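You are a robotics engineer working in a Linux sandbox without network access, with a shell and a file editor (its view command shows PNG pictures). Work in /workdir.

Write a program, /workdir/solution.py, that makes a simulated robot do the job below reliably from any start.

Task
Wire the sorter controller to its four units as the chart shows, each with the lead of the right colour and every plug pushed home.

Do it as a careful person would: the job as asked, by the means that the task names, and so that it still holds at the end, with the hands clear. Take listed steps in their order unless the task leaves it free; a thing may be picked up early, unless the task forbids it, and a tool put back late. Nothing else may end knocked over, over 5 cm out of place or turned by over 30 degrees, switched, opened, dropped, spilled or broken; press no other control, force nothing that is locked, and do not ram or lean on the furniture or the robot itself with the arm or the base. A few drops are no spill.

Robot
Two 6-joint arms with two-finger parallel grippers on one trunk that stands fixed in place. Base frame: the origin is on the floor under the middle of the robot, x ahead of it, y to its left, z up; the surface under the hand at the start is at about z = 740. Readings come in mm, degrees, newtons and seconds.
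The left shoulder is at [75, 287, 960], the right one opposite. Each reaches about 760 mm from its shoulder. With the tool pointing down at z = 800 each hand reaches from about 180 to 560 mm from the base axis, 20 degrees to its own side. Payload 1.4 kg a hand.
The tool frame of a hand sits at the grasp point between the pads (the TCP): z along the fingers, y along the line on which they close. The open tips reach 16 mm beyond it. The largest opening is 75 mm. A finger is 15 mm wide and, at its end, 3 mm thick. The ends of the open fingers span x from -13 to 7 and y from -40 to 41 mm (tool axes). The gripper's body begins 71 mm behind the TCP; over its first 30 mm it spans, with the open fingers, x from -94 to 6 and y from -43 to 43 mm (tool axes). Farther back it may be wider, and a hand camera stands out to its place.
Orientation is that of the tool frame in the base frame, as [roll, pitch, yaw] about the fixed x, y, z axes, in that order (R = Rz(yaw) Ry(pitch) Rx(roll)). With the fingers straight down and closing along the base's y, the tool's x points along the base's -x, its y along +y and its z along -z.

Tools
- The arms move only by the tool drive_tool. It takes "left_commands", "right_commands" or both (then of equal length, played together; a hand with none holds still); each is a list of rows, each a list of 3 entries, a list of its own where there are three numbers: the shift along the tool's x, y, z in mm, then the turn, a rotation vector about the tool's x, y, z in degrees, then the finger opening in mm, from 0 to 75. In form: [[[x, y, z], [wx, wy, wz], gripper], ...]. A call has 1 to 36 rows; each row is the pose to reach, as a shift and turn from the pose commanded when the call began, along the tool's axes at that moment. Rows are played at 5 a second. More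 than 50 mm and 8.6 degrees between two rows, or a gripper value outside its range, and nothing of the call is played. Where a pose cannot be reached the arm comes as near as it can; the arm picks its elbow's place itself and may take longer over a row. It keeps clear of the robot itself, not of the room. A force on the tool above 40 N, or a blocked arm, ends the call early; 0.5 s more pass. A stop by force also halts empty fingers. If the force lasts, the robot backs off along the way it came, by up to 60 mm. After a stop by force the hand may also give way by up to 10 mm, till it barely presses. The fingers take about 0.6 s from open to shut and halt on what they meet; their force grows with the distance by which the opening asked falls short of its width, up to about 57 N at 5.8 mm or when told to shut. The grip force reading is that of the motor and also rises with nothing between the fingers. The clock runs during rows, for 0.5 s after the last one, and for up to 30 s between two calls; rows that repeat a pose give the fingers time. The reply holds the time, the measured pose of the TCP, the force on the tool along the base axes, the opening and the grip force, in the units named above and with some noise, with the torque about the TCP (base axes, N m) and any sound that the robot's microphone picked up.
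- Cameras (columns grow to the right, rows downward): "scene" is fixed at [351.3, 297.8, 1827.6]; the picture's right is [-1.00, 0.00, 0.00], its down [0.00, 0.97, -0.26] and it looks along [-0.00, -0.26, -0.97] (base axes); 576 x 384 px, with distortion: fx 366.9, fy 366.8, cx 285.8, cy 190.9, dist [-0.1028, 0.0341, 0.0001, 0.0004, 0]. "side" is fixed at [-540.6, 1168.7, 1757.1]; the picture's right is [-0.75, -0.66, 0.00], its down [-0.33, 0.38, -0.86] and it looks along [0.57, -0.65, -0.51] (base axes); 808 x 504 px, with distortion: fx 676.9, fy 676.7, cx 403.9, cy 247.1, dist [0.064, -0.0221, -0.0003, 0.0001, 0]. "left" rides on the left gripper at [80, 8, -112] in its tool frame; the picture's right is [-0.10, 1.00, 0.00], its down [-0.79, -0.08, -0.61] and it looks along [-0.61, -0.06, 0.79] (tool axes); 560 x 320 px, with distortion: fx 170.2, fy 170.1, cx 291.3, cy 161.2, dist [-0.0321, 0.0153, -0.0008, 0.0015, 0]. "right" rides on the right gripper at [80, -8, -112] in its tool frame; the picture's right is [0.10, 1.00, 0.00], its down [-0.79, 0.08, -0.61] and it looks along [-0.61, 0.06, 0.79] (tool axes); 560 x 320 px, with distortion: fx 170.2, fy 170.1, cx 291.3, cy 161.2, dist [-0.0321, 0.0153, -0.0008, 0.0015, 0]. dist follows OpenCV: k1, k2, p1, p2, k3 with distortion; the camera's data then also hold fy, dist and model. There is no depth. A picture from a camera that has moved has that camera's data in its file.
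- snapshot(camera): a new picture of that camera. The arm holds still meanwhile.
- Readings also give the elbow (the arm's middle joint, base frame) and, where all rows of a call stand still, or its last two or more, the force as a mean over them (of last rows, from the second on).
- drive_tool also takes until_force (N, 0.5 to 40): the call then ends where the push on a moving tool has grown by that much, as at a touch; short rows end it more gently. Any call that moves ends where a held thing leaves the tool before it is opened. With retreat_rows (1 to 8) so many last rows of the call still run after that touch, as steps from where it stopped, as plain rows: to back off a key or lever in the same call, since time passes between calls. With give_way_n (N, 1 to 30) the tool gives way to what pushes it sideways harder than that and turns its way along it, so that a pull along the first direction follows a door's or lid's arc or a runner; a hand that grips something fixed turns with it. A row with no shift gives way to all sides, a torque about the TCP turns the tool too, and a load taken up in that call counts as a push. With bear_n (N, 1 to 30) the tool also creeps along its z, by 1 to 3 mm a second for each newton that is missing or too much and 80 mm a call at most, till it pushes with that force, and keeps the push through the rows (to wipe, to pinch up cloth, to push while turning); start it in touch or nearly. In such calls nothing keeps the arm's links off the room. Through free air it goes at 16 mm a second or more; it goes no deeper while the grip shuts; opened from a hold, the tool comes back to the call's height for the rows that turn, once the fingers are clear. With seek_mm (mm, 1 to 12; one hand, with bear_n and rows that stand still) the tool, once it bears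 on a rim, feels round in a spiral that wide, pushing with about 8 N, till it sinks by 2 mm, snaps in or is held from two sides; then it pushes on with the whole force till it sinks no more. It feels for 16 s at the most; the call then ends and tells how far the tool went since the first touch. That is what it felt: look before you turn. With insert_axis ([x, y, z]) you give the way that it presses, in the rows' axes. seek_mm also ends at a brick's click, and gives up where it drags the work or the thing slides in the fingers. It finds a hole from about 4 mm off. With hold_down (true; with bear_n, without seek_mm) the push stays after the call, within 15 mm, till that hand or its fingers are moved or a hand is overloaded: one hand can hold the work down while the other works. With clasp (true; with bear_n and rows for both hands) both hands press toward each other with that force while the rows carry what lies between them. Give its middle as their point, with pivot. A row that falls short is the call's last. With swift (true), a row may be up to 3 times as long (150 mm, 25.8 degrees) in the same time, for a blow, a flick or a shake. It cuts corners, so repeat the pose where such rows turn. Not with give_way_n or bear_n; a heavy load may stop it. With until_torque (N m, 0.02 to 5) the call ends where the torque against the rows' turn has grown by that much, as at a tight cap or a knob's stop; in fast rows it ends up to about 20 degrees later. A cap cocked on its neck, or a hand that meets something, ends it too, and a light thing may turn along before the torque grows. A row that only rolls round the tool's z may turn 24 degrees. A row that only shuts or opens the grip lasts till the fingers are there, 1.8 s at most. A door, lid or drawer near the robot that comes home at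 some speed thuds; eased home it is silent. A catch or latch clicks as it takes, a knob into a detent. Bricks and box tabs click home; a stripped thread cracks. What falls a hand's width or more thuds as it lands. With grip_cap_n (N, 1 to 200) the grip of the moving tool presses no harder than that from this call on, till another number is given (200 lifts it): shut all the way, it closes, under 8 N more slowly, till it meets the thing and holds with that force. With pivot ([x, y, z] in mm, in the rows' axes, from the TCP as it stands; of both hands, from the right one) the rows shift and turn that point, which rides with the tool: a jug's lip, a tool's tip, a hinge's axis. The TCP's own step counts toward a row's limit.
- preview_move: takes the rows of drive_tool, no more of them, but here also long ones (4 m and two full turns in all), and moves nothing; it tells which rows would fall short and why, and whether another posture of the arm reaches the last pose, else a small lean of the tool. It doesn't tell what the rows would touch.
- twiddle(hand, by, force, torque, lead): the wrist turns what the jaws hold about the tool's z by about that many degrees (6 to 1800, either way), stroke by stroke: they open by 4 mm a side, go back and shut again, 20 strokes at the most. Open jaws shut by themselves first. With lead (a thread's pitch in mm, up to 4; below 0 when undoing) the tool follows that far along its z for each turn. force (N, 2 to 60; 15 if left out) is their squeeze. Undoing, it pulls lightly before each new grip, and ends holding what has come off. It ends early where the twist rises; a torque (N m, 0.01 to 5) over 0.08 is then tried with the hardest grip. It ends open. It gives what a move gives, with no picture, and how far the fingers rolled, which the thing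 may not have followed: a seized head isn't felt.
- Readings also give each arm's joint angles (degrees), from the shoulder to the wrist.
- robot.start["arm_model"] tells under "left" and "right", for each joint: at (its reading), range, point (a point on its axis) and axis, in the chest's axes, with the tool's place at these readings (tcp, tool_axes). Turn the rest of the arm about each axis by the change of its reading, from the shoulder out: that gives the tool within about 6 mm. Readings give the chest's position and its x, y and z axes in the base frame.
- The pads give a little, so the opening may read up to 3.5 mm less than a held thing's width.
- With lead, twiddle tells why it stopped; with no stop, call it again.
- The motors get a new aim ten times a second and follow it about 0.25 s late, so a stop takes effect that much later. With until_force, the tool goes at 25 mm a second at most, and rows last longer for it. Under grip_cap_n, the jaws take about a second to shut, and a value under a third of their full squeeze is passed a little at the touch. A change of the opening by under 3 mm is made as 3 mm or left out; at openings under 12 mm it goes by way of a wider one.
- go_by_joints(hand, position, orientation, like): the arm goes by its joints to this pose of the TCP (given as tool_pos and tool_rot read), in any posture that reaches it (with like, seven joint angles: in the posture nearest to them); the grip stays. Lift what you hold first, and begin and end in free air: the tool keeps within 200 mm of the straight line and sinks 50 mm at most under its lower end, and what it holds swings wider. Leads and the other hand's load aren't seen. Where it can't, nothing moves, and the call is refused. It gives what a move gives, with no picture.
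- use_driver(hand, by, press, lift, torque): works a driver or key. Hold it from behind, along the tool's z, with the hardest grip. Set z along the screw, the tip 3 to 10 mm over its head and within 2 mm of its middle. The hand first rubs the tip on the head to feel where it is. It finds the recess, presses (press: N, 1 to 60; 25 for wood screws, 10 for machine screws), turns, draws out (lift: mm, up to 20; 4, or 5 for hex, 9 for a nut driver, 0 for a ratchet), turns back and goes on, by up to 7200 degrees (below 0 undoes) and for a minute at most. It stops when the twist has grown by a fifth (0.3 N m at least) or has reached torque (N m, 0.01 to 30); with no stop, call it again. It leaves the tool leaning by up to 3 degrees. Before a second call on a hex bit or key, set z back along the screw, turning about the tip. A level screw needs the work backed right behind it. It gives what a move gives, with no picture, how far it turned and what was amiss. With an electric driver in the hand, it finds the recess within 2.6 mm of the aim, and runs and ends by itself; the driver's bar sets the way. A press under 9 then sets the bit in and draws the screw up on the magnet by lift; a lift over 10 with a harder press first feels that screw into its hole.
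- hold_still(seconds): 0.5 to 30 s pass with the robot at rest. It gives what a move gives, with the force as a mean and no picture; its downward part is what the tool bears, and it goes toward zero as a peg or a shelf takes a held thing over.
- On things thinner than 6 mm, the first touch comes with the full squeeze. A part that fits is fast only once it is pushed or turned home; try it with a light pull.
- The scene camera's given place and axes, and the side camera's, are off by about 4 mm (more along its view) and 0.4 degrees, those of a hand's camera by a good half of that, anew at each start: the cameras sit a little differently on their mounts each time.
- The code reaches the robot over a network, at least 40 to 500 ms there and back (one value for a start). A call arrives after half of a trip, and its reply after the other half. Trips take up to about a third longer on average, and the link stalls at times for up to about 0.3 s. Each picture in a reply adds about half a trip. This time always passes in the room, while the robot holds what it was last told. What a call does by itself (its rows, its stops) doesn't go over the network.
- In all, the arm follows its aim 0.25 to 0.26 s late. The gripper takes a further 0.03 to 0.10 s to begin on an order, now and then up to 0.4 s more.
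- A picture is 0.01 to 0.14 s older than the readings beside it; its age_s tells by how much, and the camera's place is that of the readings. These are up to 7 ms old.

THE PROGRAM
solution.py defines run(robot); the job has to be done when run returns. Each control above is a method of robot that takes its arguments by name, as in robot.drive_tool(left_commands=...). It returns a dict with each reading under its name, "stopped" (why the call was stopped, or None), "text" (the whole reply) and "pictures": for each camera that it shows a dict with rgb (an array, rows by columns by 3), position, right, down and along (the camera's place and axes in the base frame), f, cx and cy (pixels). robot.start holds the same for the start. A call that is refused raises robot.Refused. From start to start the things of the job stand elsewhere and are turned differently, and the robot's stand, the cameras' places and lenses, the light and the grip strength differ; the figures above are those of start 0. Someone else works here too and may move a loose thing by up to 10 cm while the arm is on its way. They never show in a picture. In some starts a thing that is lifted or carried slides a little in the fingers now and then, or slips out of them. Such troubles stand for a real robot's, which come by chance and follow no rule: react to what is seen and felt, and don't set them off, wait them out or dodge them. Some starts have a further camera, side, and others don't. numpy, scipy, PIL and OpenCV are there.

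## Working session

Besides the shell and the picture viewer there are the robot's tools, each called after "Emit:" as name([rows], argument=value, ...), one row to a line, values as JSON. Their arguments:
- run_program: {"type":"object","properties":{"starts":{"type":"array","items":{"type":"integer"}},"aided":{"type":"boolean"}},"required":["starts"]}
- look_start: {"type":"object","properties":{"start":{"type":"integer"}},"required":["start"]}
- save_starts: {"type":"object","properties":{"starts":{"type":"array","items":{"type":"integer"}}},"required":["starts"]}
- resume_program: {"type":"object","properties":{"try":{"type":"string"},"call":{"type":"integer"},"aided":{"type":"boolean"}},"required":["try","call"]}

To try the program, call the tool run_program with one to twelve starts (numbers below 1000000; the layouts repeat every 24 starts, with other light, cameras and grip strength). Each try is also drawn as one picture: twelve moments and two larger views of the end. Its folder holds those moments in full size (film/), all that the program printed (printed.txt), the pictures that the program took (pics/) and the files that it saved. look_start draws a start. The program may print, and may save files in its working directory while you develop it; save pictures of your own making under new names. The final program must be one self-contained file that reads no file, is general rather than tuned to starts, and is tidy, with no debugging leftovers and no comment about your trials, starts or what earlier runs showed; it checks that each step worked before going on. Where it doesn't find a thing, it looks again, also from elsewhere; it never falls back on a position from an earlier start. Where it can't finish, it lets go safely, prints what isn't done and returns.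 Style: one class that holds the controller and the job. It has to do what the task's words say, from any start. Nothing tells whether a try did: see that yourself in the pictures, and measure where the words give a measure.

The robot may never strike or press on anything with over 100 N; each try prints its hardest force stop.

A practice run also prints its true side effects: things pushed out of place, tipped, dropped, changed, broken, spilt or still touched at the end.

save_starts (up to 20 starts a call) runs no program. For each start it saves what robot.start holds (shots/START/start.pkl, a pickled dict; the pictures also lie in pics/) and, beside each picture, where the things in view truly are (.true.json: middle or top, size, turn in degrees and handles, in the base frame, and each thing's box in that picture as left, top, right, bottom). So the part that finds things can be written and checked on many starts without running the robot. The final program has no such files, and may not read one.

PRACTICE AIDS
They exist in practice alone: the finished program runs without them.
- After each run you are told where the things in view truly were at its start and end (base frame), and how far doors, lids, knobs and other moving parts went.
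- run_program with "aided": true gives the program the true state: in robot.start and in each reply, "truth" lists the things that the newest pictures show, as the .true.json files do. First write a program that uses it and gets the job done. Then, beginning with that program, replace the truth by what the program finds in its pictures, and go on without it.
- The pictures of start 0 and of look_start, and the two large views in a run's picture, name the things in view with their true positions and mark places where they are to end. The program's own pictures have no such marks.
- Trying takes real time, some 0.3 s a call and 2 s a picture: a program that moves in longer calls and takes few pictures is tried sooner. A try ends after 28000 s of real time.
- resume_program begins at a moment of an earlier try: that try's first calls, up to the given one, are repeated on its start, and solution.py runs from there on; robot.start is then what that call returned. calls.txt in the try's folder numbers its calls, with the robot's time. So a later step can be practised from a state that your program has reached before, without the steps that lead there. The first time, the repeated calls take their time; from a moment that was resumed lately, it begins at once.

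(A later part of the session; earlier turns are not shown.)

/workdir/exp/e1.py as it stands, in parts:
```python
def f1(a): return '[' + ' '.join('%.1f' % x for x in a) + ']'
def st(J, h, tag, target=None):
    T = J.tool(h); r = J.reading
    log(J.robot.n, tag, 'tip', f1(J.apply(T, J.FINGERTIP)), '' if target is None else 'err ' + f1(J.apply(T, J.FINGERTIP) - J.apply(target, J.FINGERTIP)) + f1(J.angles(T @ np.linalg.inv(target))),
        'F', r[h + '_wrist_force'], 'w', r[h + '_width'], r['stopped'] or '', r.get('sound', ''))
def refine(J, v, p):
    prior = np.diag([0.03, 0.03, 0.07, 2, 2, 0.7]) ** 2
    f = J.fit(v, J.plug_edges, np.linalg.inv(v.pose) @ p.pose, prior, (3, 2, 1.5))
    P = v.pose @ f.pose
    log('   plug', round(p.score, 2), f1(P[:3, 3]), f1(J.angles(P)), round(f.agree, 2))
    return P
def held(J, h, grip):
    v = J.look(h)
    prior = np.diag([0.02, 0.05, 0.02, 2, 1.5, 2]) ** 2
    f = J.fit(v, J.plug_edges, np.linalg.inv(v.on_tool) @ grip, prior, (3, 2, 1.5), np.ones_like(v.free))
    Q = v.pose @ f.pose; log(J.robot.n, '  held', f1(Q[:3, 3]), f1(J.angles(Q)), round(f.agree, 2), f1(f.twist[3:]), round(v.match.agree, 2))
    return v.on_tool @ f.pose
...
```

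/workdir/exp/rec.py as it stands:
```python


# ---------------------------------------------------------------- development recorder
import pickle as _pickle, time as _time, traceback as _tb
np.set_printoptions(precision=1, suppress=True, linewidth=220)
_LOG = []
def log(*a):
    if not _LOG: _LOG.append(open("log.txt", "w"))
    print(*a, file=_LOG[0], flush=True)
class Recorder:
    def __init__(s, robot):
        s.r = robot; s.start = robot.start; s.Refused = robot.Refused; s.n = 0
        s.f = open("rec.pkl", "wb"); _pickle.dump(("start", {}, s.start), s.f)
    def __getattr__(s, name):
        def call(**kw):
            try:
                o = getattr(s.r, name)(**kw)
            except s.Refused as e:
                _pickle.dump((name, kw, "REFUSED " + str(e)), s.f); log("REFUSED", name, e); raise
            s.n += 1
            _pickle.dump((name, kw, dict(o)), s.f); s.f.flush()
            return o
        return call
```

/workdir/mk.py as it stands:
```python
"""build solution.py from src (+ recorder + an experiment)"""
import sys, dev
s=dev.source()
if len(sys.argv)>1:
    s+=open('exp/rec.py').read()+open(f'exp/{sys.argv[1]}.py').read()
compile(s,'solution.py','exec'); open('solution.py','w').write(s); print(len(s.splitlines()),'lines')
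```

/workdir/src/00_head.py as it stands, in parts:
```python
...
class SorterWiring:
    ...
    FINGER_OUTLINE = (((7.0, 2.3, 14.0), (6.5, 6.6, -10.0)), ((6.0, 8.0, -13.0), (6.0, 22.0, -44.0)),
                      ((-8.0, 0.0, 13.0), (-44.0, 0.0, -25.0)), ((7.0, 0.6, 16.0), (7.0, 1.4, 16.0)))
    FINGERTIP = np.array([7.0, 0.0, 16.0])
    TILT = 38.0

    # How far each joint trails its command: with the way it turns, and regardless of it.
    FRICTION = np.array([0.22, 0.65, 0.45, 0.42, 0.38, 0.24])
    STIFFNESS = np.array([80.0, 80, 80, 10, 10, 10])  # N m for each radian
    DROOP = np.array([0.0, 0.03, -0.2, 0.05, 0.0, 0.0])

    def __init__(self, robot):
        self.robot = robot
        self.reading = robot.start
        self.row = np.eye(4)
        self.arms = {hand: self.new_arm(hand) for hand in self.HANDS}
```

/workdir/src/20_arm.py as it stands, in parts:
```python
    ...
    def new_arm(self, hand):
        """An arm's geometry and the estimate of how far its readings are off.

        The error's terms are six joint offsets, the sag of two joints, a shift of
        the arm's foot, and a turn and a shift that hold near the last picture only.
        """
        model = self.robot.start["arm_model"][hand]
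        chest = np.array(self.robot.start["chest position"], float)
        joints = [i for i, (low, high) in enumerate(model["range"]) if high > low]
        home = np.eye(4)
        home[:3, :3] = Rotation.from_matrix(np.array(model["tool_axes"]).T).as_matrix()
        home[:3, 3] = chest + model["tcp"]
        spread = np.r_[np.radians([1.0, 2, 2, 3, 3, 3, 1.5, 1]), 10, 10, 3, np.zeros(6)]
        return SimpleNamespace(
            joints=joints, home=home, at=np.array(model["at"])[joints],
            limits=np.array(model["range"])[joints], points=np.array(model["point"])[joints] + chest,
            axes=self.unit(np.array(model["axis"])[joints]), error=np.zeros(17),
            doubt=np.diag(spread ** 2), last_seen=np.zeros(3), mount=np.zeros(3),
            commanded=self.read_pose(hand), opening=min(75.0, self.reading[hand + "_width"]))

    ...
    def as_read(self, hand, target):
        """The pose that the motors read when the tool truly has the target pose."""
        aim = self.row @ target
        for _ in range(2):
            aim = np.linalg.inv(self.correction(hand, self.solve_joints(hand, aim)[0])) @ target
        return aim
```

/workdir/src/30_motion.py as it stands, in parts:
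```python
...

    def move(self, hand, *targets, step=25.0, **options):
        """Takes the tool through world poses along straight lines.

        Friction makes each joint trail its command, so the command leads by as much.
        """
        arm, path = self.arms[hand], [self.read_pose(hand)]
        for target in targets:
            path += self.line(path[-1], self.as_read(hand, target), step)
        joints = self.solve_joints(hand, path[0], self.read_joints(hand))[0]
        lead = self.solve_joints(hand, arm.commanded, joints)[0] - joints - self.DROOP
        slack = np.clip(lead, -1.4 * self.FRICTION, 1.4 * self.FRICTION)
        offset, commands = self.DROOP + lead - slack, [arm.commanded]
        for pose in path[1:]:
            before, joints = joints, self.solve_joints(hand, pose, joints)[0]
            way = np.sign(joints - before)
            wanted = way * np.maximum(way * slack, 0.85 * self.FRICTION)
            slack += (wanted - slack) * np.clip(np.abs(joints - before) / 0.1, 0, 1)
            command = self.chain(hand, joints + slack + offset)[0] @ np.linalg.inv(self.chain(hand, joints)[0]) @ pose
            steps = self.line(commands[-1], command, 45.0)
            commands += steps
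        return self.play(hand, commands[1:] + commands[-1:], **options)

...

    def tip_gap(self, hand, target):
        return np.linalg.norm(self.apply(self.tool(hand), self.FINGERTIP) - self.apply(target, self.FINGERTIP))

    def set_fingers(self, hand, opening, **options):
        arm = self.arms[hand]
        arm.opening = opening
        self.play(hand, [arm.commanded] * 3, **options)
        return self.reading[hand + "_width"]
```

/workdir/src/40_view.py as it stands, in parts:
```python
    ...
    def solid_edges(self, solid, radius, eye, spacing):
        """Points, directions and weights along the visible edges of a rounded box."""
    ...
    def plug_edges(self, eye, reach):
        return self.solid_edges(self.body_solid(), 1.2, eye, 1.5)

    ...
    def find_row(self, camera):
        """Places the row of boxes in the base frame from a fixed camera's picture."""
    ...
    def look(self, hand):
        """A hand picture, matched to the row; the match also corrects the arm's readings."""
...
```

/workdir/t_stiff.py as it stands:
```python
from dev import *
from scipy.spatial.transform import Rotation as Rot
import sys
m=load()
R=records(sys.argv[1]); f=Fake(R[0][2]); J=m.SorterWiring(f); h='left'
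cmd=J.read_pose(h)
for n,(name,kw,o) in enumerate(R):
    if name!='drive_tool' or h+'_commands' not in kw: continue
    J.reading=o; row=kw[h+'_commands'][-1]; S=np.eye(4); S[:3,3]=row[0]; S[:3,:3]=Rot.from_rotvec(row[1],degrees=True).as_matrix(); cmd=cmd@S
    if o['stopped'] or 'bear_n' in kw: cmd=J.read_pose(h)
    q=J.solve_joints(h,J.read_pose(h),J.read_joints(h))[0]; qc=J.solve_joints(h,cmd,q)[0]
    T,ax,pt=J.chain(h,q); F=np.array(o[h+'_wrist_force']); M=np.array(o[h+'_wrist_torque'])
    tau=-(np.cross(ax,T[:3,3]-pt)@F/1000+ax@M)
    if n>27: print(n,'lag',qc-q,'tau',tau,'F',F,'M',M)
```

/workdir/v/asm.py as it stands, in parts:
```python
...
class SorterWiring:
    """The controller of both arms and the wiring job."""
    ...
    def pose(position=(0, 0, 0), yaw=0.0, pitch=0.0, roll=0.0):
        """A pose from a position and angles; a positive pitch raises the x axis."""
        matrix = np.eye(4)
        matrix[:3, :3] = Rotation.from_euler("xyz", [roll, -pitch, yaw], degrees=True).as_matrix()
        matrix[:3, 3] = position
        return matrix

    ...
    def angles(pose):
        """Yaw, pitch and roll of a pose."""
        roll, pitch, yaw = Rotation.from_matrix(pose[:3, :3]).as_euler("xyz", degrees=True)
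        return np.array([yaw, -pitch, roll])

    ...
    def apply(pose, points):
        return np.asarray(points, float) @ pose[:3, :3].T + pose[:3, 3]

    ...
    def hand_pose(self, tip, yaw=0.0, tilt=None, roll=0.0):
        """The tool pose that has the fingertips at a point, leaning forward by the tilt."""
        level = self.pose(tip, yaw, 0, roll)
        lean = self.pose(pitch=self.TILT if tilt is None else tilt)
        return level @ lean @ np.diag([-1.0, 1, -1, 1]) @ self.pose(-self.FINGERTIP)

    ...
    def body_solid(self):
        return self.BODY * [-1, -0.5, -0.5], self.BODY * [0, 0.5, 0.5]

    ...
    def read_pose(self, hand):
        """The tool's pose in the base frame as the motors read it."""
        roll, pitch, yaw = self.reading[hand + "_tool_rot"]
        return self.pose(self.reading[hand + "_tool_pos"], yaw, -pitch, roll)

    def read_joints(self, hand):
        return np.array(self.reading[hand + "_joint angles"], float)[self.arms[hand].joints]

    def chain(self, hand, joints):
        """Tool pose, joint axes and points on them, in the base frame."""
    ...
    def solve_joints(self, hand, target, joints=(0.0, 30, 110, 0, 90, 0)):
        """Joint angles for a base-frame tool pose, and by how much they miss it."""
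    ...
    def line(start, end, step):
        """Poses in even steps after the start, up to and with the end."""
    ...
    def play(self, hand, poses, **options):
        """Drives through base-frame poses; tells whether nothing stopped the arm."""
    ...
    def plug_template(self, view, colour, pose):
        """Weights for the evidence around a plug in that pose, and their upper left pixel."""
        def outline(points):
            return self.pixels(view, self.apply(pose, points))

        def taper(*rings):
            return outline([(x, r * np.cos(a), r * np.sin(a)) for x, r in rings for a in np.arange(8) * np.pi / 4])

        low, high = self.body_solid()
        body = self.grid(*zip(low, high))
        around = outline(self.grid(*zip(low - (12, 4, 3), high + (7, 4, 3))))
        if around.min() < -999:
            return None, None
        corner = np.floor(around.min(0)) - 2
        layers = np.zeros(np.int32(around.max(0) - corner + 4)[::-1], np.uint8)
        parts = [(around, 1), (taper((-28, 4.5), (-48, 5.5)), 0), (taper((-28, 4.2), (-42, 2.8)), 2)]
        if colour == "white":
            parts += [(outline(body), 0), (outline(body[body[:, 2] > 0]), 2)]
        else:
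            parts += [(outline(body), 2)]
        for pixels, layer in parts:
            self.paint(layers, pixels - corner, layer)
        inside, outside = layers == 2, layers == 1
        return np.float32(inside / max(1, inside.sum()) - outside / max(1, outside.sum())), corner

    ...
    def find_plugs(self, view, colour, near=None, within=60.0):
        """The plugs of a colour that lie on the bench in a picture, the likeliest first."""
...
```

```bash
cd /workdir && sed -i 's/if n>27: print/if n>int(sys.argv[2]): print/' t_stiff.py && python3 t_stiff.py 009_start2 0 | awk '$1<24 || ($1>34 && $1<63)' | cut -c1-150
```

```text
2 lag [ 0.36  0.41  0.24 -0.19  0.6   0.3 ] tau [-0.15  0.12 -0.15 -0.22  0.08 -0.01] F [-1.1 -0.1  0.8] M [0.01 0.06 0.01]
3 lag [ 0.34 -0.52  0.    0.36  0.44  0.35] tau [-0.06 -0.09  0.31  0.3   0.07 -0.08] F [ 1.3 -0.8 -0.7] M [-0.03  0.01  0.03]
5 lag [-0.37  0.54  0.29 -0.62 -0.27 -0.47] tau [-0.22  0.32  0.24  0.1   0.09  0.02] F [-0.1 -0.5  1. ] M [ 0.01  0.01 -0.04]
7 lag [-0.29  0.65 -0.36 -0.82 -0.7  -0.63] tau [-0.04  0.03 -0.58 -0.31  0.02 -0.03] F [-2.  -0.1  1.2] M [-0.03  0.04  0.02]
9 lag [-0.23  0.63 -0.59 -0.37 -0.25 -0.32] tau [-0.05  0.63  0.48  0.23  0.02 -0.03] F [ 0.2 -0.2  1.7] M [-0.02  0.03  0.02]
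11 lag [-0.18  0.66 -0.55 -0.35 -0.36 -0.43] tau [ 0.21  0.2  -0.27 -0.13 -0.12  0.  ] F [-1.3  0.5  1.3] M [0.01 0.01 0.04]
13 lag [ 0.04 -0.51 -0.04  0.68  0.02 -0.04] tau [-0.15 -0.26  0.27  0.15  0.08 -0.03] F [ 1.6 -0.5 -1.5] M [0.   0.   0.01]
14 lag [ 0.08  0.66 -0.92  0.55  0.06  0.12] tau [ 0.47  0.09 -0.53 -0.35 -0.22  0.09] F [-1.4  1.9  1. ] M [ 0.   -0.02 -0.01]
16 lag [-0.26  0.68 -0.72 -0.6  -0.03  0.06] tau [-0.37 -0.29 -0.93 -0.55  0.08  0.06] F [-2.8  0.6  0.4] M [ 0.02  0.03 -0.02]
18 lag [-0.22  0.78 -0.53 -0.65 -0.47 -0.06] tau [ 0.04  0.09 -0.46 -0.31 -0.06  0.07] F [-1.7  1.   0.9] M [ 0.01  0.   -0.03]
20 lag [-0.16  0.68 -0.27 -0.63 -0.26 -0.06] tau [-0.29 -0.25 -0.24 -0.15  0.1   0.  ] F [-0.5 -0.4 -0.3] M [0.03 0.06 0.  ]
21 lag [-0.02 -0.57  0.21 -0.13  0.23  0.24] tau [-0.06 -0.11  0.63  0.42  0.05 -0.05] F [ 2.3 -1.3 -1.2] M [ 0.03 -0.04  0.02]
22 lag [-0.11 -0.56 -0.19  0.14 -0.18  0.24] tau [ 0.1  -0.38  0.09  0.1   0.05 -0.02] F [ 1.3 -0.4 -1.2] M [-0.01  0.05  0.  ]
23 lag [-0.04 -0.62 -0.25 -0.61  0.37  0.27] tau [-0.12 -0.24 -0.03  0.03  0.1  -0.04] F [ 0.3 -0.4 -0.7] M [-0.04  0.   -0.01]
35 lag [ -1.64   0.73  -5.32 -13.29   0.66   1.69] tau [-2.42 -0.69 -6.51 -3.76  0.01  0.27] F [-23.7   5.    5.3] M [0.04 0.   0.08]
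36 lag [-0.37  0.79 -1.15 -0.29 -1.37  0.32] tau [-0.29 -0.13 -2.07 -1.27 -0.07  0.07] F [-7.2  2.7  2.2] M [-0.05 -0.01  0.03]
38 lag [-0.19  0.39 -0.12  0.59 -1.15  0.45] tau [-0.44  0.32 -1.13 -0.75  0.03  0.06] F [-5.1  1.5  2.3] M [-0.04  0.01 -0.03]
39 lag [ 0.29 -0.36 -0.07  5.1  -1.26  0.63] tau [ 0.17  0.37  1.31  0.72  0.05 -0.01] F [ 3.9 -1.4 -0.1] M [ 0.02  0.04 -0.06]
41 lag [ 0.11  2.27 -1.21  4.86 -1.67 -0.6 ] tau [ 0.22 -0.39 -0.85 -0.6  -0.05 -0.03] F [-2.   1.7 -0.2] M [-0.02  0.01  0.  ]
43 lag [-1.26  0.11 -3.25  8.24 -1.48 -0.95] tau [ 0.13 -0.02  0.31  0.23 -0.05  0.05] F [ 1.4  0.  -0.3] M [ 0.01  0.03 -0.05]
45 lag [-0.96 -1.08 -1.93  7.9   0.49 -3.01] tau [-0.21  0.41  0.14  0.03  0.11 -0.05] F [-0.5 -0.7  1.6] M [0.   0.04 0.02]
47 lag [-1.33 -1.76 -1.06  8.32  0.27 -3.42] tau [ 0.09  0.56 -0.02 -0.01 -0.   -0.03] F [-1.4  0.   2.4] M [-0.01 -0.01  0.03]
49 lag [-0.75  0.2  -1.72  6.15  1.33 -2.97] tau [ 0.22  3.2  -1.18 -0.58 -0.06 -0.04] F [-11.   -1.   15.8] M [0.21 0.06 0.11]
51 lag [-0.68 -0.33 -1.48  7.37  0.49 -2.93] tau [ 0.14  2.17 -0.22 -0.15  0.04 -0.07] F [-5.4 -0.4  9.8] M [-0.02  0.16  0.04]
53 lag [-1.   -2.77 -1.5   9.69  0.33 -3.23] tau [ 0.06 -0.34 -0.03  0.02 -0.07  0.02] F [ 0.7  0.2 -1.5] M [ 0.03 -0.03  0.02]
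54 lag [ 0.    0.16 -0.93  6.42 -0.47 -0.41] tau [ 0.42 -0.15 -0.56 -0.29 -0.14  0.1 ] F [-1.2  1.5  0.2] M [-0.03 -0.02 -0.07]
56 lag [-0.34  0.35 -0.53  5.71 -1.1  -0.61] tau [-0.29 -0.19 -0.48 -0.24  0.08  0.01] F [-1.4 -0.3  0. ] M [ 0.03 -0.03 -0.01]
58 lag [-0.44  0.34 -0.53  5.83 -1.01 -0.93] tau [ 0.29 -0.29 -0.84 -0.45 -0.11 -0.  ] F [-2.1  1.1  0.2] M [-0.03 -0.01  0.04]
60 lag [-0.5  -0.03 -1.04  6.12 -1.37 -1.36] tau [-0.2  -0.26 -0.65 -0.34  0.06 -0.04] F [-1.8 -0.1  0. ] M [-0.01 -0.02  0.04]
61 lag [-0.37  0.32 -1.    5.92 -1.14 -1.32] tau [-0.31 -0.17 -0.55 -0.31  0.08 -0.04] F [-1.7 -0.4  0.2] M [0.02 0.   0.05]
62 lag [-0.07 -0.33 -0.99 -0.91  0.2  -0.35] tau [-0.28 -0.56 -1.91 -1.09  0.06  0.1 ] F [-5.4  0.8  0.9] M [ 0.04  0.04 -0.05]
```

```bash
cd /workdir && cat > exp/e2.py <<'E'
def run(robot):
    J = SorterWiring(Recorder(robot)); rng = np.random.default_rng(0)
    J.row = J.pose((500, 0, 740))
    for h, y in (('left', 185), ('right', 25)):
        arm = J.arms[h]
        def cmd(q): return J.chain(h, q)[0]
        def goal(d): return J.row @ J.hand_pose(np.array([-120, y, 140]) + d)
        def rd(): return J.solve_joints(h, J.read_pose(h), J.read_joints(h))[0]
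        J.play(h, J.line(arm.commanded, goal(0), 25))
        for method in ('plain', 'comp', 'compslow', 'dither', 'dither2', 'forward', 'forwardslow'):
            E = []; L = []
            for k in range(10):
                G = goal(rng.uniform(-3, 3, 3)); q0 = rd(); q1 = J.solve_joints(h, G, q0)[0]
                qc = J.solve_joints(h, arm.commanded, q0)[0]
                way = np.clip((q1 - q0) / 0.1, -1, 1)
                if method == 'plain': rows = [cmd(q1 + J.DROOP)] * 3
                if method.startswith('comp'):
                    e = q1 + J.DROOP + way * J.FRICTION * .85 + (1 - abs(way)) * (qc - q0 - J.DROOP)
                    n = 1 if method == 'comp' else 8
                    rows = [cmd(qc + (e - qc) * (i + 1) / n) for i in range(n)] + [cmd(e)]
                if method == 'dither':
                    rows = [cmd(q1 + J.DROOP + J.FRICTION * [1, 1, -1, 1, 1, 1] * a * (-1) ** i) for i, a in enumerate(np.linspace(3.0, .8, 14))] + [cmd(q1 + J.DROOP)]
                if method == 'dither2':
                    rows = [cmd(q1 + J.DROOP + J.FRICTION * [1, 1, -1, 1, 1, 1] * a * (-1) ** (i // 2)) for i, a in enumerate(np.linspace(2.0, .7, 18))] + [cmd(q1 + J.DROOP)]
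                if method.startswith('forward'):
                    qb = J.solve_joints(h, J.pose((-15, 0, 0)) @ G, q0)[0]; way = np.clip((q1 - qb) / 0.1, -1, 1)
                    n = 5 if method == 'forward' else 15
                    rows = [cmd(qb - way * J.FRICTION)] * 3 + [cmd(qb + (q1 - qb) * (i + 1) / n + J.DROOP + way * J.FRICTION) for i in range(n)]; rows += rows[-1:]
                J.play(h, rows)
                E.append(J.read_pose(h)[:3, 3] - G[:3, 3]); L.append(rd() - q1)
            log(h, method, 'mean', np.mean(E, 0), 'sd', np.std(E, 0), 'joints', np.round(np.mean(L, 0) * 100), np.round(np.std(L, 0) * 100))
        J.play(h, J.line(arm.commanded, J.row @ J.hand_pose((-150, 330 * np.sign(y - 100), 200)), 25))
E
python3 mk.py e2
```

```text
745 lines
```

Emit:
run_program(starts=[2,7])

```text
start 2: the program ran to its end; ended at 401 s after 144 calls; force stops 0; side effects: none; picture: runs/010_start2/film.png
truly, at the start (base frame, mm): yellow lead middle [332.0, 160.0, 743.0]; yellow plug middle [441.0, 344.0, 747.0], turned -96.0 degrees; yellow plug middle [400.0, -44.0, 747.0], turned -96.0 degrees; red lead middle [387.0, 143.0, 743.0]; red plug middle [447.0, 289.0, 747.0], turned -89.0 degrees; red plug middle [452.0, -1.0, 747.0], turned -89.0 degrees; white lead middle [304.0, -298.0, 713.0]; white plug middle [404.0, -121.0, 749.0], turned -97.0 degrees; white plug middle [355.0, -509.0, 752.0], turned -115.0 degrees; blue lead middle [394.0, -271.0, 743.0]; blue plug middle [498.0, -151.0, 747.0], turned -107.0 degrees; blue plug middle [413.0, -429.0, 747.0], turned -107.0 degrees
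truly, at the end (base frame, mm): yellow lead middle [332.0, 160.0, 743.0]; yellow plug middle [441.0, 344.0, 747.0], turned -96.0 degrees; yellow plug middle [400.0, -44.0, 747.0], turned -96.0 degrees; red lead middle [387.0, 143.0, 743.0]; red plug middle [447.0, 289.0, 747.0], turned -89.0 degrees; red plug middle [452.0, -1.0, 747.0], turned -89.0 degrees; white lead middle [304.0, -298.0, 713.0]; white plug middle [404.0, -121.0, 749.0], turned -97.0 degrees; white plug middle [355.0, -509.0, 752.0], turned -115.0 degrees; blue lead middle [394.0, -271.0, 743.0]; blue plug middle [498.0, -151.0, 747.0], turned -107.0 degrees; blue plug middle [413.0, -429.0, 747.0], turned -107.0 degrees; scrap tray middle [608.0, 480.0, 755.0], turned -90.0 degrees; sorting cup middle [543.0, -635.0, 762.0], turned -90.0 degrees; hand wheel middle [418.0, 685.0, 748.0], turned -90.0 degrees; bearing ball middle [447.0, -713.0, 761.0], turned -90.0 degrees

start 7: the program ran to its end; ended at 437 s after 144 calls; force stops 0; side effects: none; picture: runs/010_start7/film.png
truly, at the start (base frame, mm): yellow lead middle [379.0, 231.0, 744.0]; yellow plug middle [496.0, 415.0, 747.0], turned -99.0 degrees; yellow plug middle [432.0, 30.0, 747.0], turned -99.0 degrees; red lead middle [357.0, 239.0, 743.0]; red plug middle [391.0, 393.0, 747.0], turned -79.0 degrees; red plug middle [446.0, 108.0, 747.0], turned -79.0 degrees; white lead middle [293.0, -195.0, 743.0]; white plug middle [412.0, -17.0, 747.0], turned -100.0 degrees; white plug middle [346.0, -402.0, 747.0], turned -100.0 degrees; blue lead middle [407.0, -260.0, 743.0]; blue plug middle [430.0, -103.0, 747.0], turned -74.0 degrees; blue plug middle [509.0, -382.0, 747.0], turned -74.0 degrees
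truly, at the end (base frame, mm): yellow lead middle [379.0, 231.0, 744.0]; yellow plug middle [496.0, 415.0, 747.0], turned -99.0 degrees; yellow plug middle [432.0, 30.0, 747.0], turned -99.0 degrees; red lead middle [357.0, 239.0, 743.0]; red plug middle [391.0, 393.0, 747.0], turned -79.0 degrees; red plug middle [446.0, 108.0, 747.0], turned -79.0 degrees; white lead middle [293.0, -195.0, 743.0]; white plug middle [412.0, -17.0, 747.0], turned -100.0 degrees; white plug middle [346.0, -402.0, 747.0], turned -100.0 degrees; blue lead middle [407.0, -260.0, 743.0]; blue plug middle [430.0, -103.0, 747.0], turned -74.0 degrees; blue plug middle [509.0, -382.0, 747.0], turned -74.0 degrees; sorting cup middle [493.0, -535.0, 762.0], turned -90.0 degrees; bearing ball middle [397.0, -613.0, 761.0], turned -90.0 degrees; bearing ball middle [439.0, -613.0, 761.0], turned -90.0 degrees; bearing ball middle [397.0, -655.0, 761.0], turned -90.0 degrees
```

```bash
cd /workdir && cat runs/010_start*/log.txt | cut -c1-260
```

```text
left plain mean [0.5 0.  0.8] sd [1.6 1.3 1.6] joints [-12.  -1. -17.  13. -17.  -7.] [19. 41. 41. 35. 17. 22.]
left comp mean [0.2 0.  0.2] sd [0.8 0.5 0.8] joints [ -4.   5. -11.   8.  -5.  -6.] [12. 17. 12. 26. 14. 13.]
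left compslow mean [ 0.5 -0.5  0.7] sd [0.8 0.8 1.2] joints [ 3. -2. -8. -4. -3.  7.] [13. 12. 19. 18. 23. 18.]
left dither mean [-0.3 -0.5  0.1] sd [0.4 0.5 0.5] joints [ 5. -4.  2.  1. -8.  4.] [ 7.  7. 10. 14. 12.  5.]
left dither2 mean [ 0.3 -0.3  0. ] sd [0.3 0.4 0.3] joints [ 6.  5. -4. -4.  8. 12.] [ 4.  8.  9. 14.  9.  9.]
left forward mean [-0.2 -0.8 -0.8] sd [0.5 0.4 0.6] joints [ 13.  25. -12.  10.   8.  33.] [13. 16. 19. 19. 21. 16.]
left forwardslow mean [-0.8 -0.4 -1.2] sd [0.7 0.4 0.4] joints [11. 18. -2. 15.  5. 31.] [14. 14. 17. 20. 18. 16.]
right plain mean [-0.6 -0.3 -0.7] sd [1.  0.8 2.9] joints [ -7.   7.  -8.  26. -30.   4.] [11. 39. 38. 32. 11. 15.]
right comp mean [0.8 0.9 0.7] sd [0.9 0.8 1.5] joints [ -2.  18. -43.  21.  -2.   1.] [10. 25. 32. 29. 17.  7.]
right compslow mean [ 0.1  0.8 -0.6] sd [0.7 0.6 0.9] joints [  7.  32. -40.  31.   9.  21.] [ 9. 19. 29. 31.  7. 18.]
right dither mean [-0.5  1.1 -0.9] sd [0.5 0.7 0.8] joints [ 10.  27. -27.  17.  -8.   6.] [ 6. 12. 12. 15.  6. 11.]
right dither2 mean [-0.2  0.8 -0.8] sd [0.4 0.5 0.5] joints [ 13.  28. -26.  18.  13.  12.] [ 4. 11. 17. 21.  9. 11.]
right forward mean [0.7 2.7 0.5] sd [0.5 1.  0.8] joints [ 12.  21. -34. -21.  -4.   2.] [ 6. 11. 25. 22. 17.  7.]
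right forwardslow mean [0.6 2.3 0.6] sd [0.8 0.6 0.6] joints [ 15.  17. -29. -17.  11.  11.] [ 6. 17. 25. 24. 12. 14.]
left plain mean [ 1.1 -1.2  1.6] sd [1.6 1.2 1.8] joints [ -3.  16. -57.  43. -25.   5.] [10. 39. 45. 41. 17. 13.]
left comp mean [ 0.4 -0.1  0.4] sd [0.9 0.6 1.7] joints [ -5.  10. -23.  21.  -8.   0.] [12. 24. 12. 12. 20. 13.]
left compslow mean [ 0.4 -0.5  0.3] sd [0.9 0.7 1. ] joints [  3.   7. -13.   2.  -5.  -3.] [13. 16. 22. 19. 21. 12.]
left dither mean [ 0.1 -0.5 -0.3] sd [0.5 0.7 0.6] joints [  3.  14. -11.   5. -10.  -3.] [ 9. 14. 18. 20. 11.  9.]
left dither2 mean [ 0.5 -0.4 -0.4] sd [0.7 0.5 0.4] joints [  5.  21. -14.  -0.   5.   2.] [ 9. 14. 14. 16. 13. 10.]
left forward mean [ 0.7 -0.4 -1. ] sd [0.9 0.7 0.7] joints [ -1.  38. -17.  -4.  -3.  16.] [15. 15. 18. 29. 22. 13.]
left forwardslow mean [ 0.3 -0.5 -1.2] sd [0.7 0.6 0.7] joints [  5.  37. -14.  -1.   6.  22.] [14. 18. 21. 16. 17. 12.]
right plain mean [-1.6  0.3 -0.5] sd [1.2 1.1 2.8] joints [  1.   1.  -8.  31. -50. -14.] [11. 48. 35. 29. 11. 18.]
right comp mean [0.3 0.8 0.6] sd [0.7 1.  1.2] joints [  3.  11. -30.  18.   1.   5.] [ 6. 15. 22. 26.  7. 14.]
right compslow mean [ 0.2  0.5 -0.1] sd [0.6 0.5 0.9] joints [  2.  12. -14.   5.   0.   2.] [ 8. 16. 27. 30. 10. 20.]
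right dither mean [-0.4  0.6 -0.4] sd [0.6 0.5 0.9] joints [12. 10. -6.  2.  8. -1.] [ 9. 11. 14. 27. 14. 14.]
right dither2 mean [-0.2  0.8  0.1] sd [0.6 0.7 0.5] joints [ 12.  15. -26.  19.  11.   2.] [ 5. 11. 16. 12.  7. 13.]
right forward mean [-0.   1.1 -0. ] sd [0.6 0.7 0.8] joints [ 11.  15. -19.   3.   9.  19.] [12. 13. 18. 18. 23. 16.]
right forwardslow mean [0.2 1.2 0.2] sd [0.5 0.6 0.4] joints [ 10.   9. -13.  -8.  10.  20.] [ 3. 11. 16. 16.  9. 17.]
```

```bash
cd /workdir && python3 - <<'E'
p='/workdir/src/30_motion.py'; s=open(p).read()
old=s[s.index('    def move('):s.index('    def tip_gap')]
s=s.replace(old,'''    def force(self, hand):
        return np.linalg.norm(self.reading[hand + "_wrist_force"])

    def led(self, hand, pose, joints, lead):
        """The command that lies ahead of a base-frame pose by so much in each joint."""
        return self.chain(hand, joints + lead)[0] @ np.linalg.inv(self.chain(hand, joints)[0]) @ pose

    def move(self, hand, *targets, step=25.0, **options):
        """Takes the tool through world poses along straight lines.

        Friction makes each joint trail its command, so the command leads by as much.
        """
        arm, path = self.arms[hand], [self.read_pose(hand)]
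        for target in targets:
            path += self.line(path[-1], self.as_read(hand, target), step)
        joints = self.solve_joints(hand, path[0], self.read_joints(hand))[0]
        lead = self.solve_joints(hand, arm.commanded, joints)[0] - joints - arm.droop
        slack = np.clip(lead, -1.3 * self.FRICTION, 1.3 * self.FRICTION)
        if np.abs(lead - slack).max() > 1.0 and self.force(hand) < 3.5:
            arm.commanded = self.led(hand, path[0], joints, slack + arm.droop)
        commands = [arm.commanded]
        for pose in path[1:]:
            before, joints = joints, self.solve_joints(hand, pose, joints)[0]
            way = np.sign(joints - before)
            wanted = way * np.maximum(way * slack, 0.8 * self.FRICTION)
            slack += (wanted - slack) * np.clip(np.abs(joints - before) / 0.1, 0, 1)
            commands += self.line(commands[-1], self.led(hand, pose, joints, slack + arm.droop), 45.0)
        return self.play(hand, commands[1:] + commands[-1:], **options)

    def quiver(self, rows, first=1.9, last=0.7):
        """Joint leads that swing to and fro and die away, which shakes off the friction."""
        swing = np.linspace(first, last, rows) * (-1.0) ** (np.arange(rows) // 2)
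        return np.outer(swing, self.FRICTION * [1, 1, -1, 1, 1, 1])

    def settle(self, hand, target, within=0.6, tries=3):
        """Brings the tool to rest at a pose near by, in free air."""
        arm, aim = self.arms[hand], self.as_read(hand, target)
        joints = self.solve_joints(hand, aim, self.read_joints(hand))[0]
        for _ in range(tries):
            if self.tip_gap(hand, target) < within:
                return True
            poses = [self.led(hand, aim, joints, arm.droop + lead) for lead in [*self.quiver(12), 0]]
            if not self.play(hand, self.line(arm.commanded, poses[0], 10.0)[:-1] + poses):
                return False
            short = joints - self.solve_joints(hand, self.read_pose(hand), joints)[0]
            if self.force(hand) < 4:
                arm.droop = np.clip(arm.droop + 0.6 * short, -0.8, 0.8)
        return self.tip_gap(hand, target) < 2 * within

    def press(self, hand, target, point, forces, shake=0.0):
        """Holds a world pose and pushes at a point along x, with one force for each row.

        The joints are soft, so each is commanded ahead by what it gives under the force.
        """
        arm, aim = self.arms[hand], self.as_read(hand, target)
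        joints = self.solve_joints(hand, aim, self.read_joints(hand))[0]
        tool, axes, points = self.chain(hand, joints)
        to_base = tool @ np.linalg.inv(target)
        levers = np.cross(axes, self.apply(to_base, point) - points) @ to_base[:3, 0] / 1000
        leads = np.outer(forces, np.degrees(levers / self.STIFFNESS)) + self.quiver(len(forces), shake, shake / 2)
        poses = [arm.commanded]
        for lead in leads:
            poses += self.line(poses[-1], self.led(hand, aim, joints, lead + arm.droop), 45.0)
        return self.play(hand, poses[1:])

''')
open(p,'w').write(s)
p='/workdir/src/20_arm.py'; s=open(p).read()
s=s.replace("mount=np.zeros(3),","mount=np.zeros(3), droop=self.DROOP.copy(),")
open(p,'w').write(s)
p='/workdir/src/00_head.py'; s=open(p).read()
s=s.replace("DROOP = np.array([0.0, 0.03, -0.2, 0.05, 0.0, 0.0])","DROOP = np.array([-0.08, -0.12, -0.05, 0.0, -0.05, -0.06])")
open(p,'w').write(s)
p='/workdir/src/40_view.py'; s=open(p).read()
s=s.replace("        return self.solid_edges(self.body_solid(), 1.2, eye, 1.5)","        low, high = self.body_solid()\n        return self.solid_edges((low + 0.2, high - 0.2), 1.2, eye, 1.5)")
open(p,'w').write(s)
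s=open('/workdir/exp/e1.py').read()
open('/workdir/exp/common.py','w').write(s[:s.index('def run(robot)')])
s=open('/workdir/mk.py').read().replace("open('exp/rec.py').read()","open('exp/rec.py').read()+open('exp/common.py').read()"); open('/workdir/mk.py','w').write(s)
E
cat > exp/e3.py <<'E'
def run(robot):
    J = SorterWiring(Recorder(robot)); h = 'left'; o = 'right'
    J.row, sc = J.find_row("scene")
    J.arms[h].opening = 34; J.arms[o].opening = 50
    J.move(h, J.hand_pose((-170, 300, 200), 0, 30), J.hand_pose((-165, 280, 125), 0, 30))
    J.move(o, J.hand_pose((-165, -100, 135), 0, 30)); J.look(o)
    for colour, sock in (('red', 'GATES'), ('yellow', 'SENSOR')):
        J.move(h, J.hand_pose((-165, 280, 125), 0, 30))
        v = J.look(h)
        p = max(J.find_plugs(v, colour), key=lambda p: p.pose[1, 3] * (p.score > 1.6))
        P = p.pose
        for back, up in ((15, 40), (6, 18), (0, 1.5)):
            yaw = J.angles(P)[0]; G = J.pose((P[0, 3], P[1, 3], 0), yaw)
            T = J.hand_pose(J.apply(G, (-20 - back, 0, up)), yaw)
            J.move(h, T, step=20 if up == 40 else 6)
            v = J.look(h); st(J, h, f'looked {v.match.agree:.2f}', T)
            ps = J.find_plugs(v, colour, P[:2, 3])
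            if ps: P = refine(J, v, ps[0])
        J.set_fingers(h, 0); st(J, h, 'shut')
        grip = held(J, h, np.linalg.inv(J.tool(h)) @ P)
        J.move(h, J.pose((-10, 0, 35)) @ J.tool(h), step=10)
        S = lambda x, y=0, z=0: J.pose((x, J.SOCKETS[sock] + y, J.SOCKET_Z + z))
        for back in (40, 16):
            T = S(-back) @ np.linalg.inv(grip)
            J.move(h, T, step=15 if back == 40 else 5); st(J, h, f'stand {back}', T)
            grip = held(J, h, grip)
        J.move(o, J.hand_pose((-90, J.SOCKETS[sock] - 170, 110), 35, 35), J.hand_pose((-48, J.SOCKETS[sock] - 100, 70), 70, 40)); v = J.look(o); st(J, o, f'observer {v.match.agree:.2f}')
        grip = held(J, h, grip); L = J.PIN[colour]
        def rel(): Q = J.tool(h) @ grip; return f1(Q[:3, 3] - S(0)[:3, 3]) + f1(J.angles(Q))
        for k, (dy, dz) in enumerate([(0, 8), (0, 4), (0, 3), (0, 2), (0, -4), (0, -3), (0, -2), (4, 0), (3, 0), (2, 0), (-4, 0), (-3, 0), (-2, 0), (0, 1), (0, 0)]):
            T = S(-L - 3, dy, dz) @ np.linalg.inv(grip)
            J.move(h, T, step=6); J.settle(h, T, 0.5); a = rel()
            if k in (0, 14): J.look(o)
            J.move(h, S(-L + 4, dy, dz) @ np.linalg.inv(grip), step=1.5); b = rel(); Fb = J.reading[h + '_wrist_force']
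            x = (J.tool(h) @ grip)[0, 3]
            J.press(h, S(x, dy, dz) @ np.linalg.inv(grip), S(x)[:3, 3], [1, 2, 3, 4, 4, 4, 4, 4], 0.8)
            log(J.robot.n, (dy, dz), a, b, Fb, rel(), J.reading[h + '_wrist_force'], J.reading['stopped'] or '')
            if k in (0, 14): J.look(o); held(J, h, grip)
            if k < 14:
                x, y, z = (J.tool(h) @ grip)[:3, 3] - S(0)[:3, 3]
                J.press(h, S(x, y, z) @ np.linalg.inv(grip), S(x)[:3, 3], [2, 0, -2 if x > -L + 4 else 0, 0])
        for F in (8, 12, 16, 20, 25, 30):
            x = (J.tool(h) @ grip)[0, 3]
            J.press(h, S(x) @ np.linalg.inv(grip), S(x)[:3, 3], [*np.linspace(4, F, 7), F, F, F, *np.linspace(F, 4, 6), 4, 4], 0.5)
            log(J.robot.n, 'peak', F, rel(), J.reading[h + '_wrist_force'], [l for l in J.reading['text'].splitlines() if not l.startswith(('left', 'right', 'chest', 't:'))])
            if F in (12, 20, 30): J.look(o)
        held(J, h, grip)
        x = (J.tool(h) @ grip)[0, 3]; J.press(h, S(x) @ np.linalg.inv(grip), S(x)[:3, 3], [2, 1, 0, 0], 0.5)
        J.set_fingers(h, 30); st(J, h, 'opened', T)
        J.move(h, J.pose((-25, 0, 30)) @ J.tool(h), step=8); v = J.look(h); J.look(o)
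        J.move(o, J.hand_pose((-90, J.SOCKETS[sock] - 200, 130), 35, 35))
        J.arms[h].opening = 34
E
python3 mk.py e3
```

```text
806 lines
```

Emit:
run_program(starts=[2])

```text
start 2: the program ran to its end; ended at 601 s after 291 calls; force stops 0; side effects: none; picture: runs/011_start2/film.png
truly, at the start (base frame, mm): yellow lead middle [332.0, 160.0, 743.0]; yellow plug middle [441.0, 344.0, 747.0], turned -96.0 degrees; yellow plug middle [400.0, -44.0, 747.0], turned -96.0 degrees; red lead middle [387.0, 143.0, 743.0]; red plug middle [447.0, 289.0, 747.0], turned -89.0 degrees; red plug middle [452.0, -1.0, 747.0], turned -89.0 degrees; white lead middle [304.0, -298.0, 713.0]; white plug middle [404.0, -121.0, 749.0], turned -97.0 degrees; white plug middle [355.0, -509.0, 752.0], turned -115.0 degrees; blue lead middle [394.0, -271.0, 743.0]; blue plug middle [498.0, -151.0, 747.0], turned -107.0 degrees; blue plug middle [413.0, -429.0, 747.0], turned -107.0 degrees
truly, at the end (base frame, mm): yellow lead middle [334.0, 66.0, 738.0]; yellow plug middle [497.0, 182.0, 747.0], turned -123.0 degrees; yellow plug middle [374.0, -106.0, 747.0], turned -86.0 degrees; red lead middle [404.0, -5.0, 751.0]; red plug middle [522.0, 90.0, 777.0], turned -90.0 degrees; red plug middle [459.0, -65.0, 747.0], turned -37.0 degrees; white lead middle [304.0, -297.0, 713.0]; white plug middle [404.0, -122.0, 749.0], turned -97.0 degrees; white plug middle [355.0, -509.0, 752.0], turned -115.0 degrees; blue lead middle [394.0, -271.0, 743.0]; blue plug middle [498.0, -151.0, 747.0], turned -107.0 degrees; blue plug middle [413.0, -429.0, 747.0], turned -107.0 degrees; scrap tray middle [608.0, 480.0, 755.0], turned -90.0 degrees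; wiring chart middle [786.0, -212.0, 873.0], turned -108.0 degrees
```

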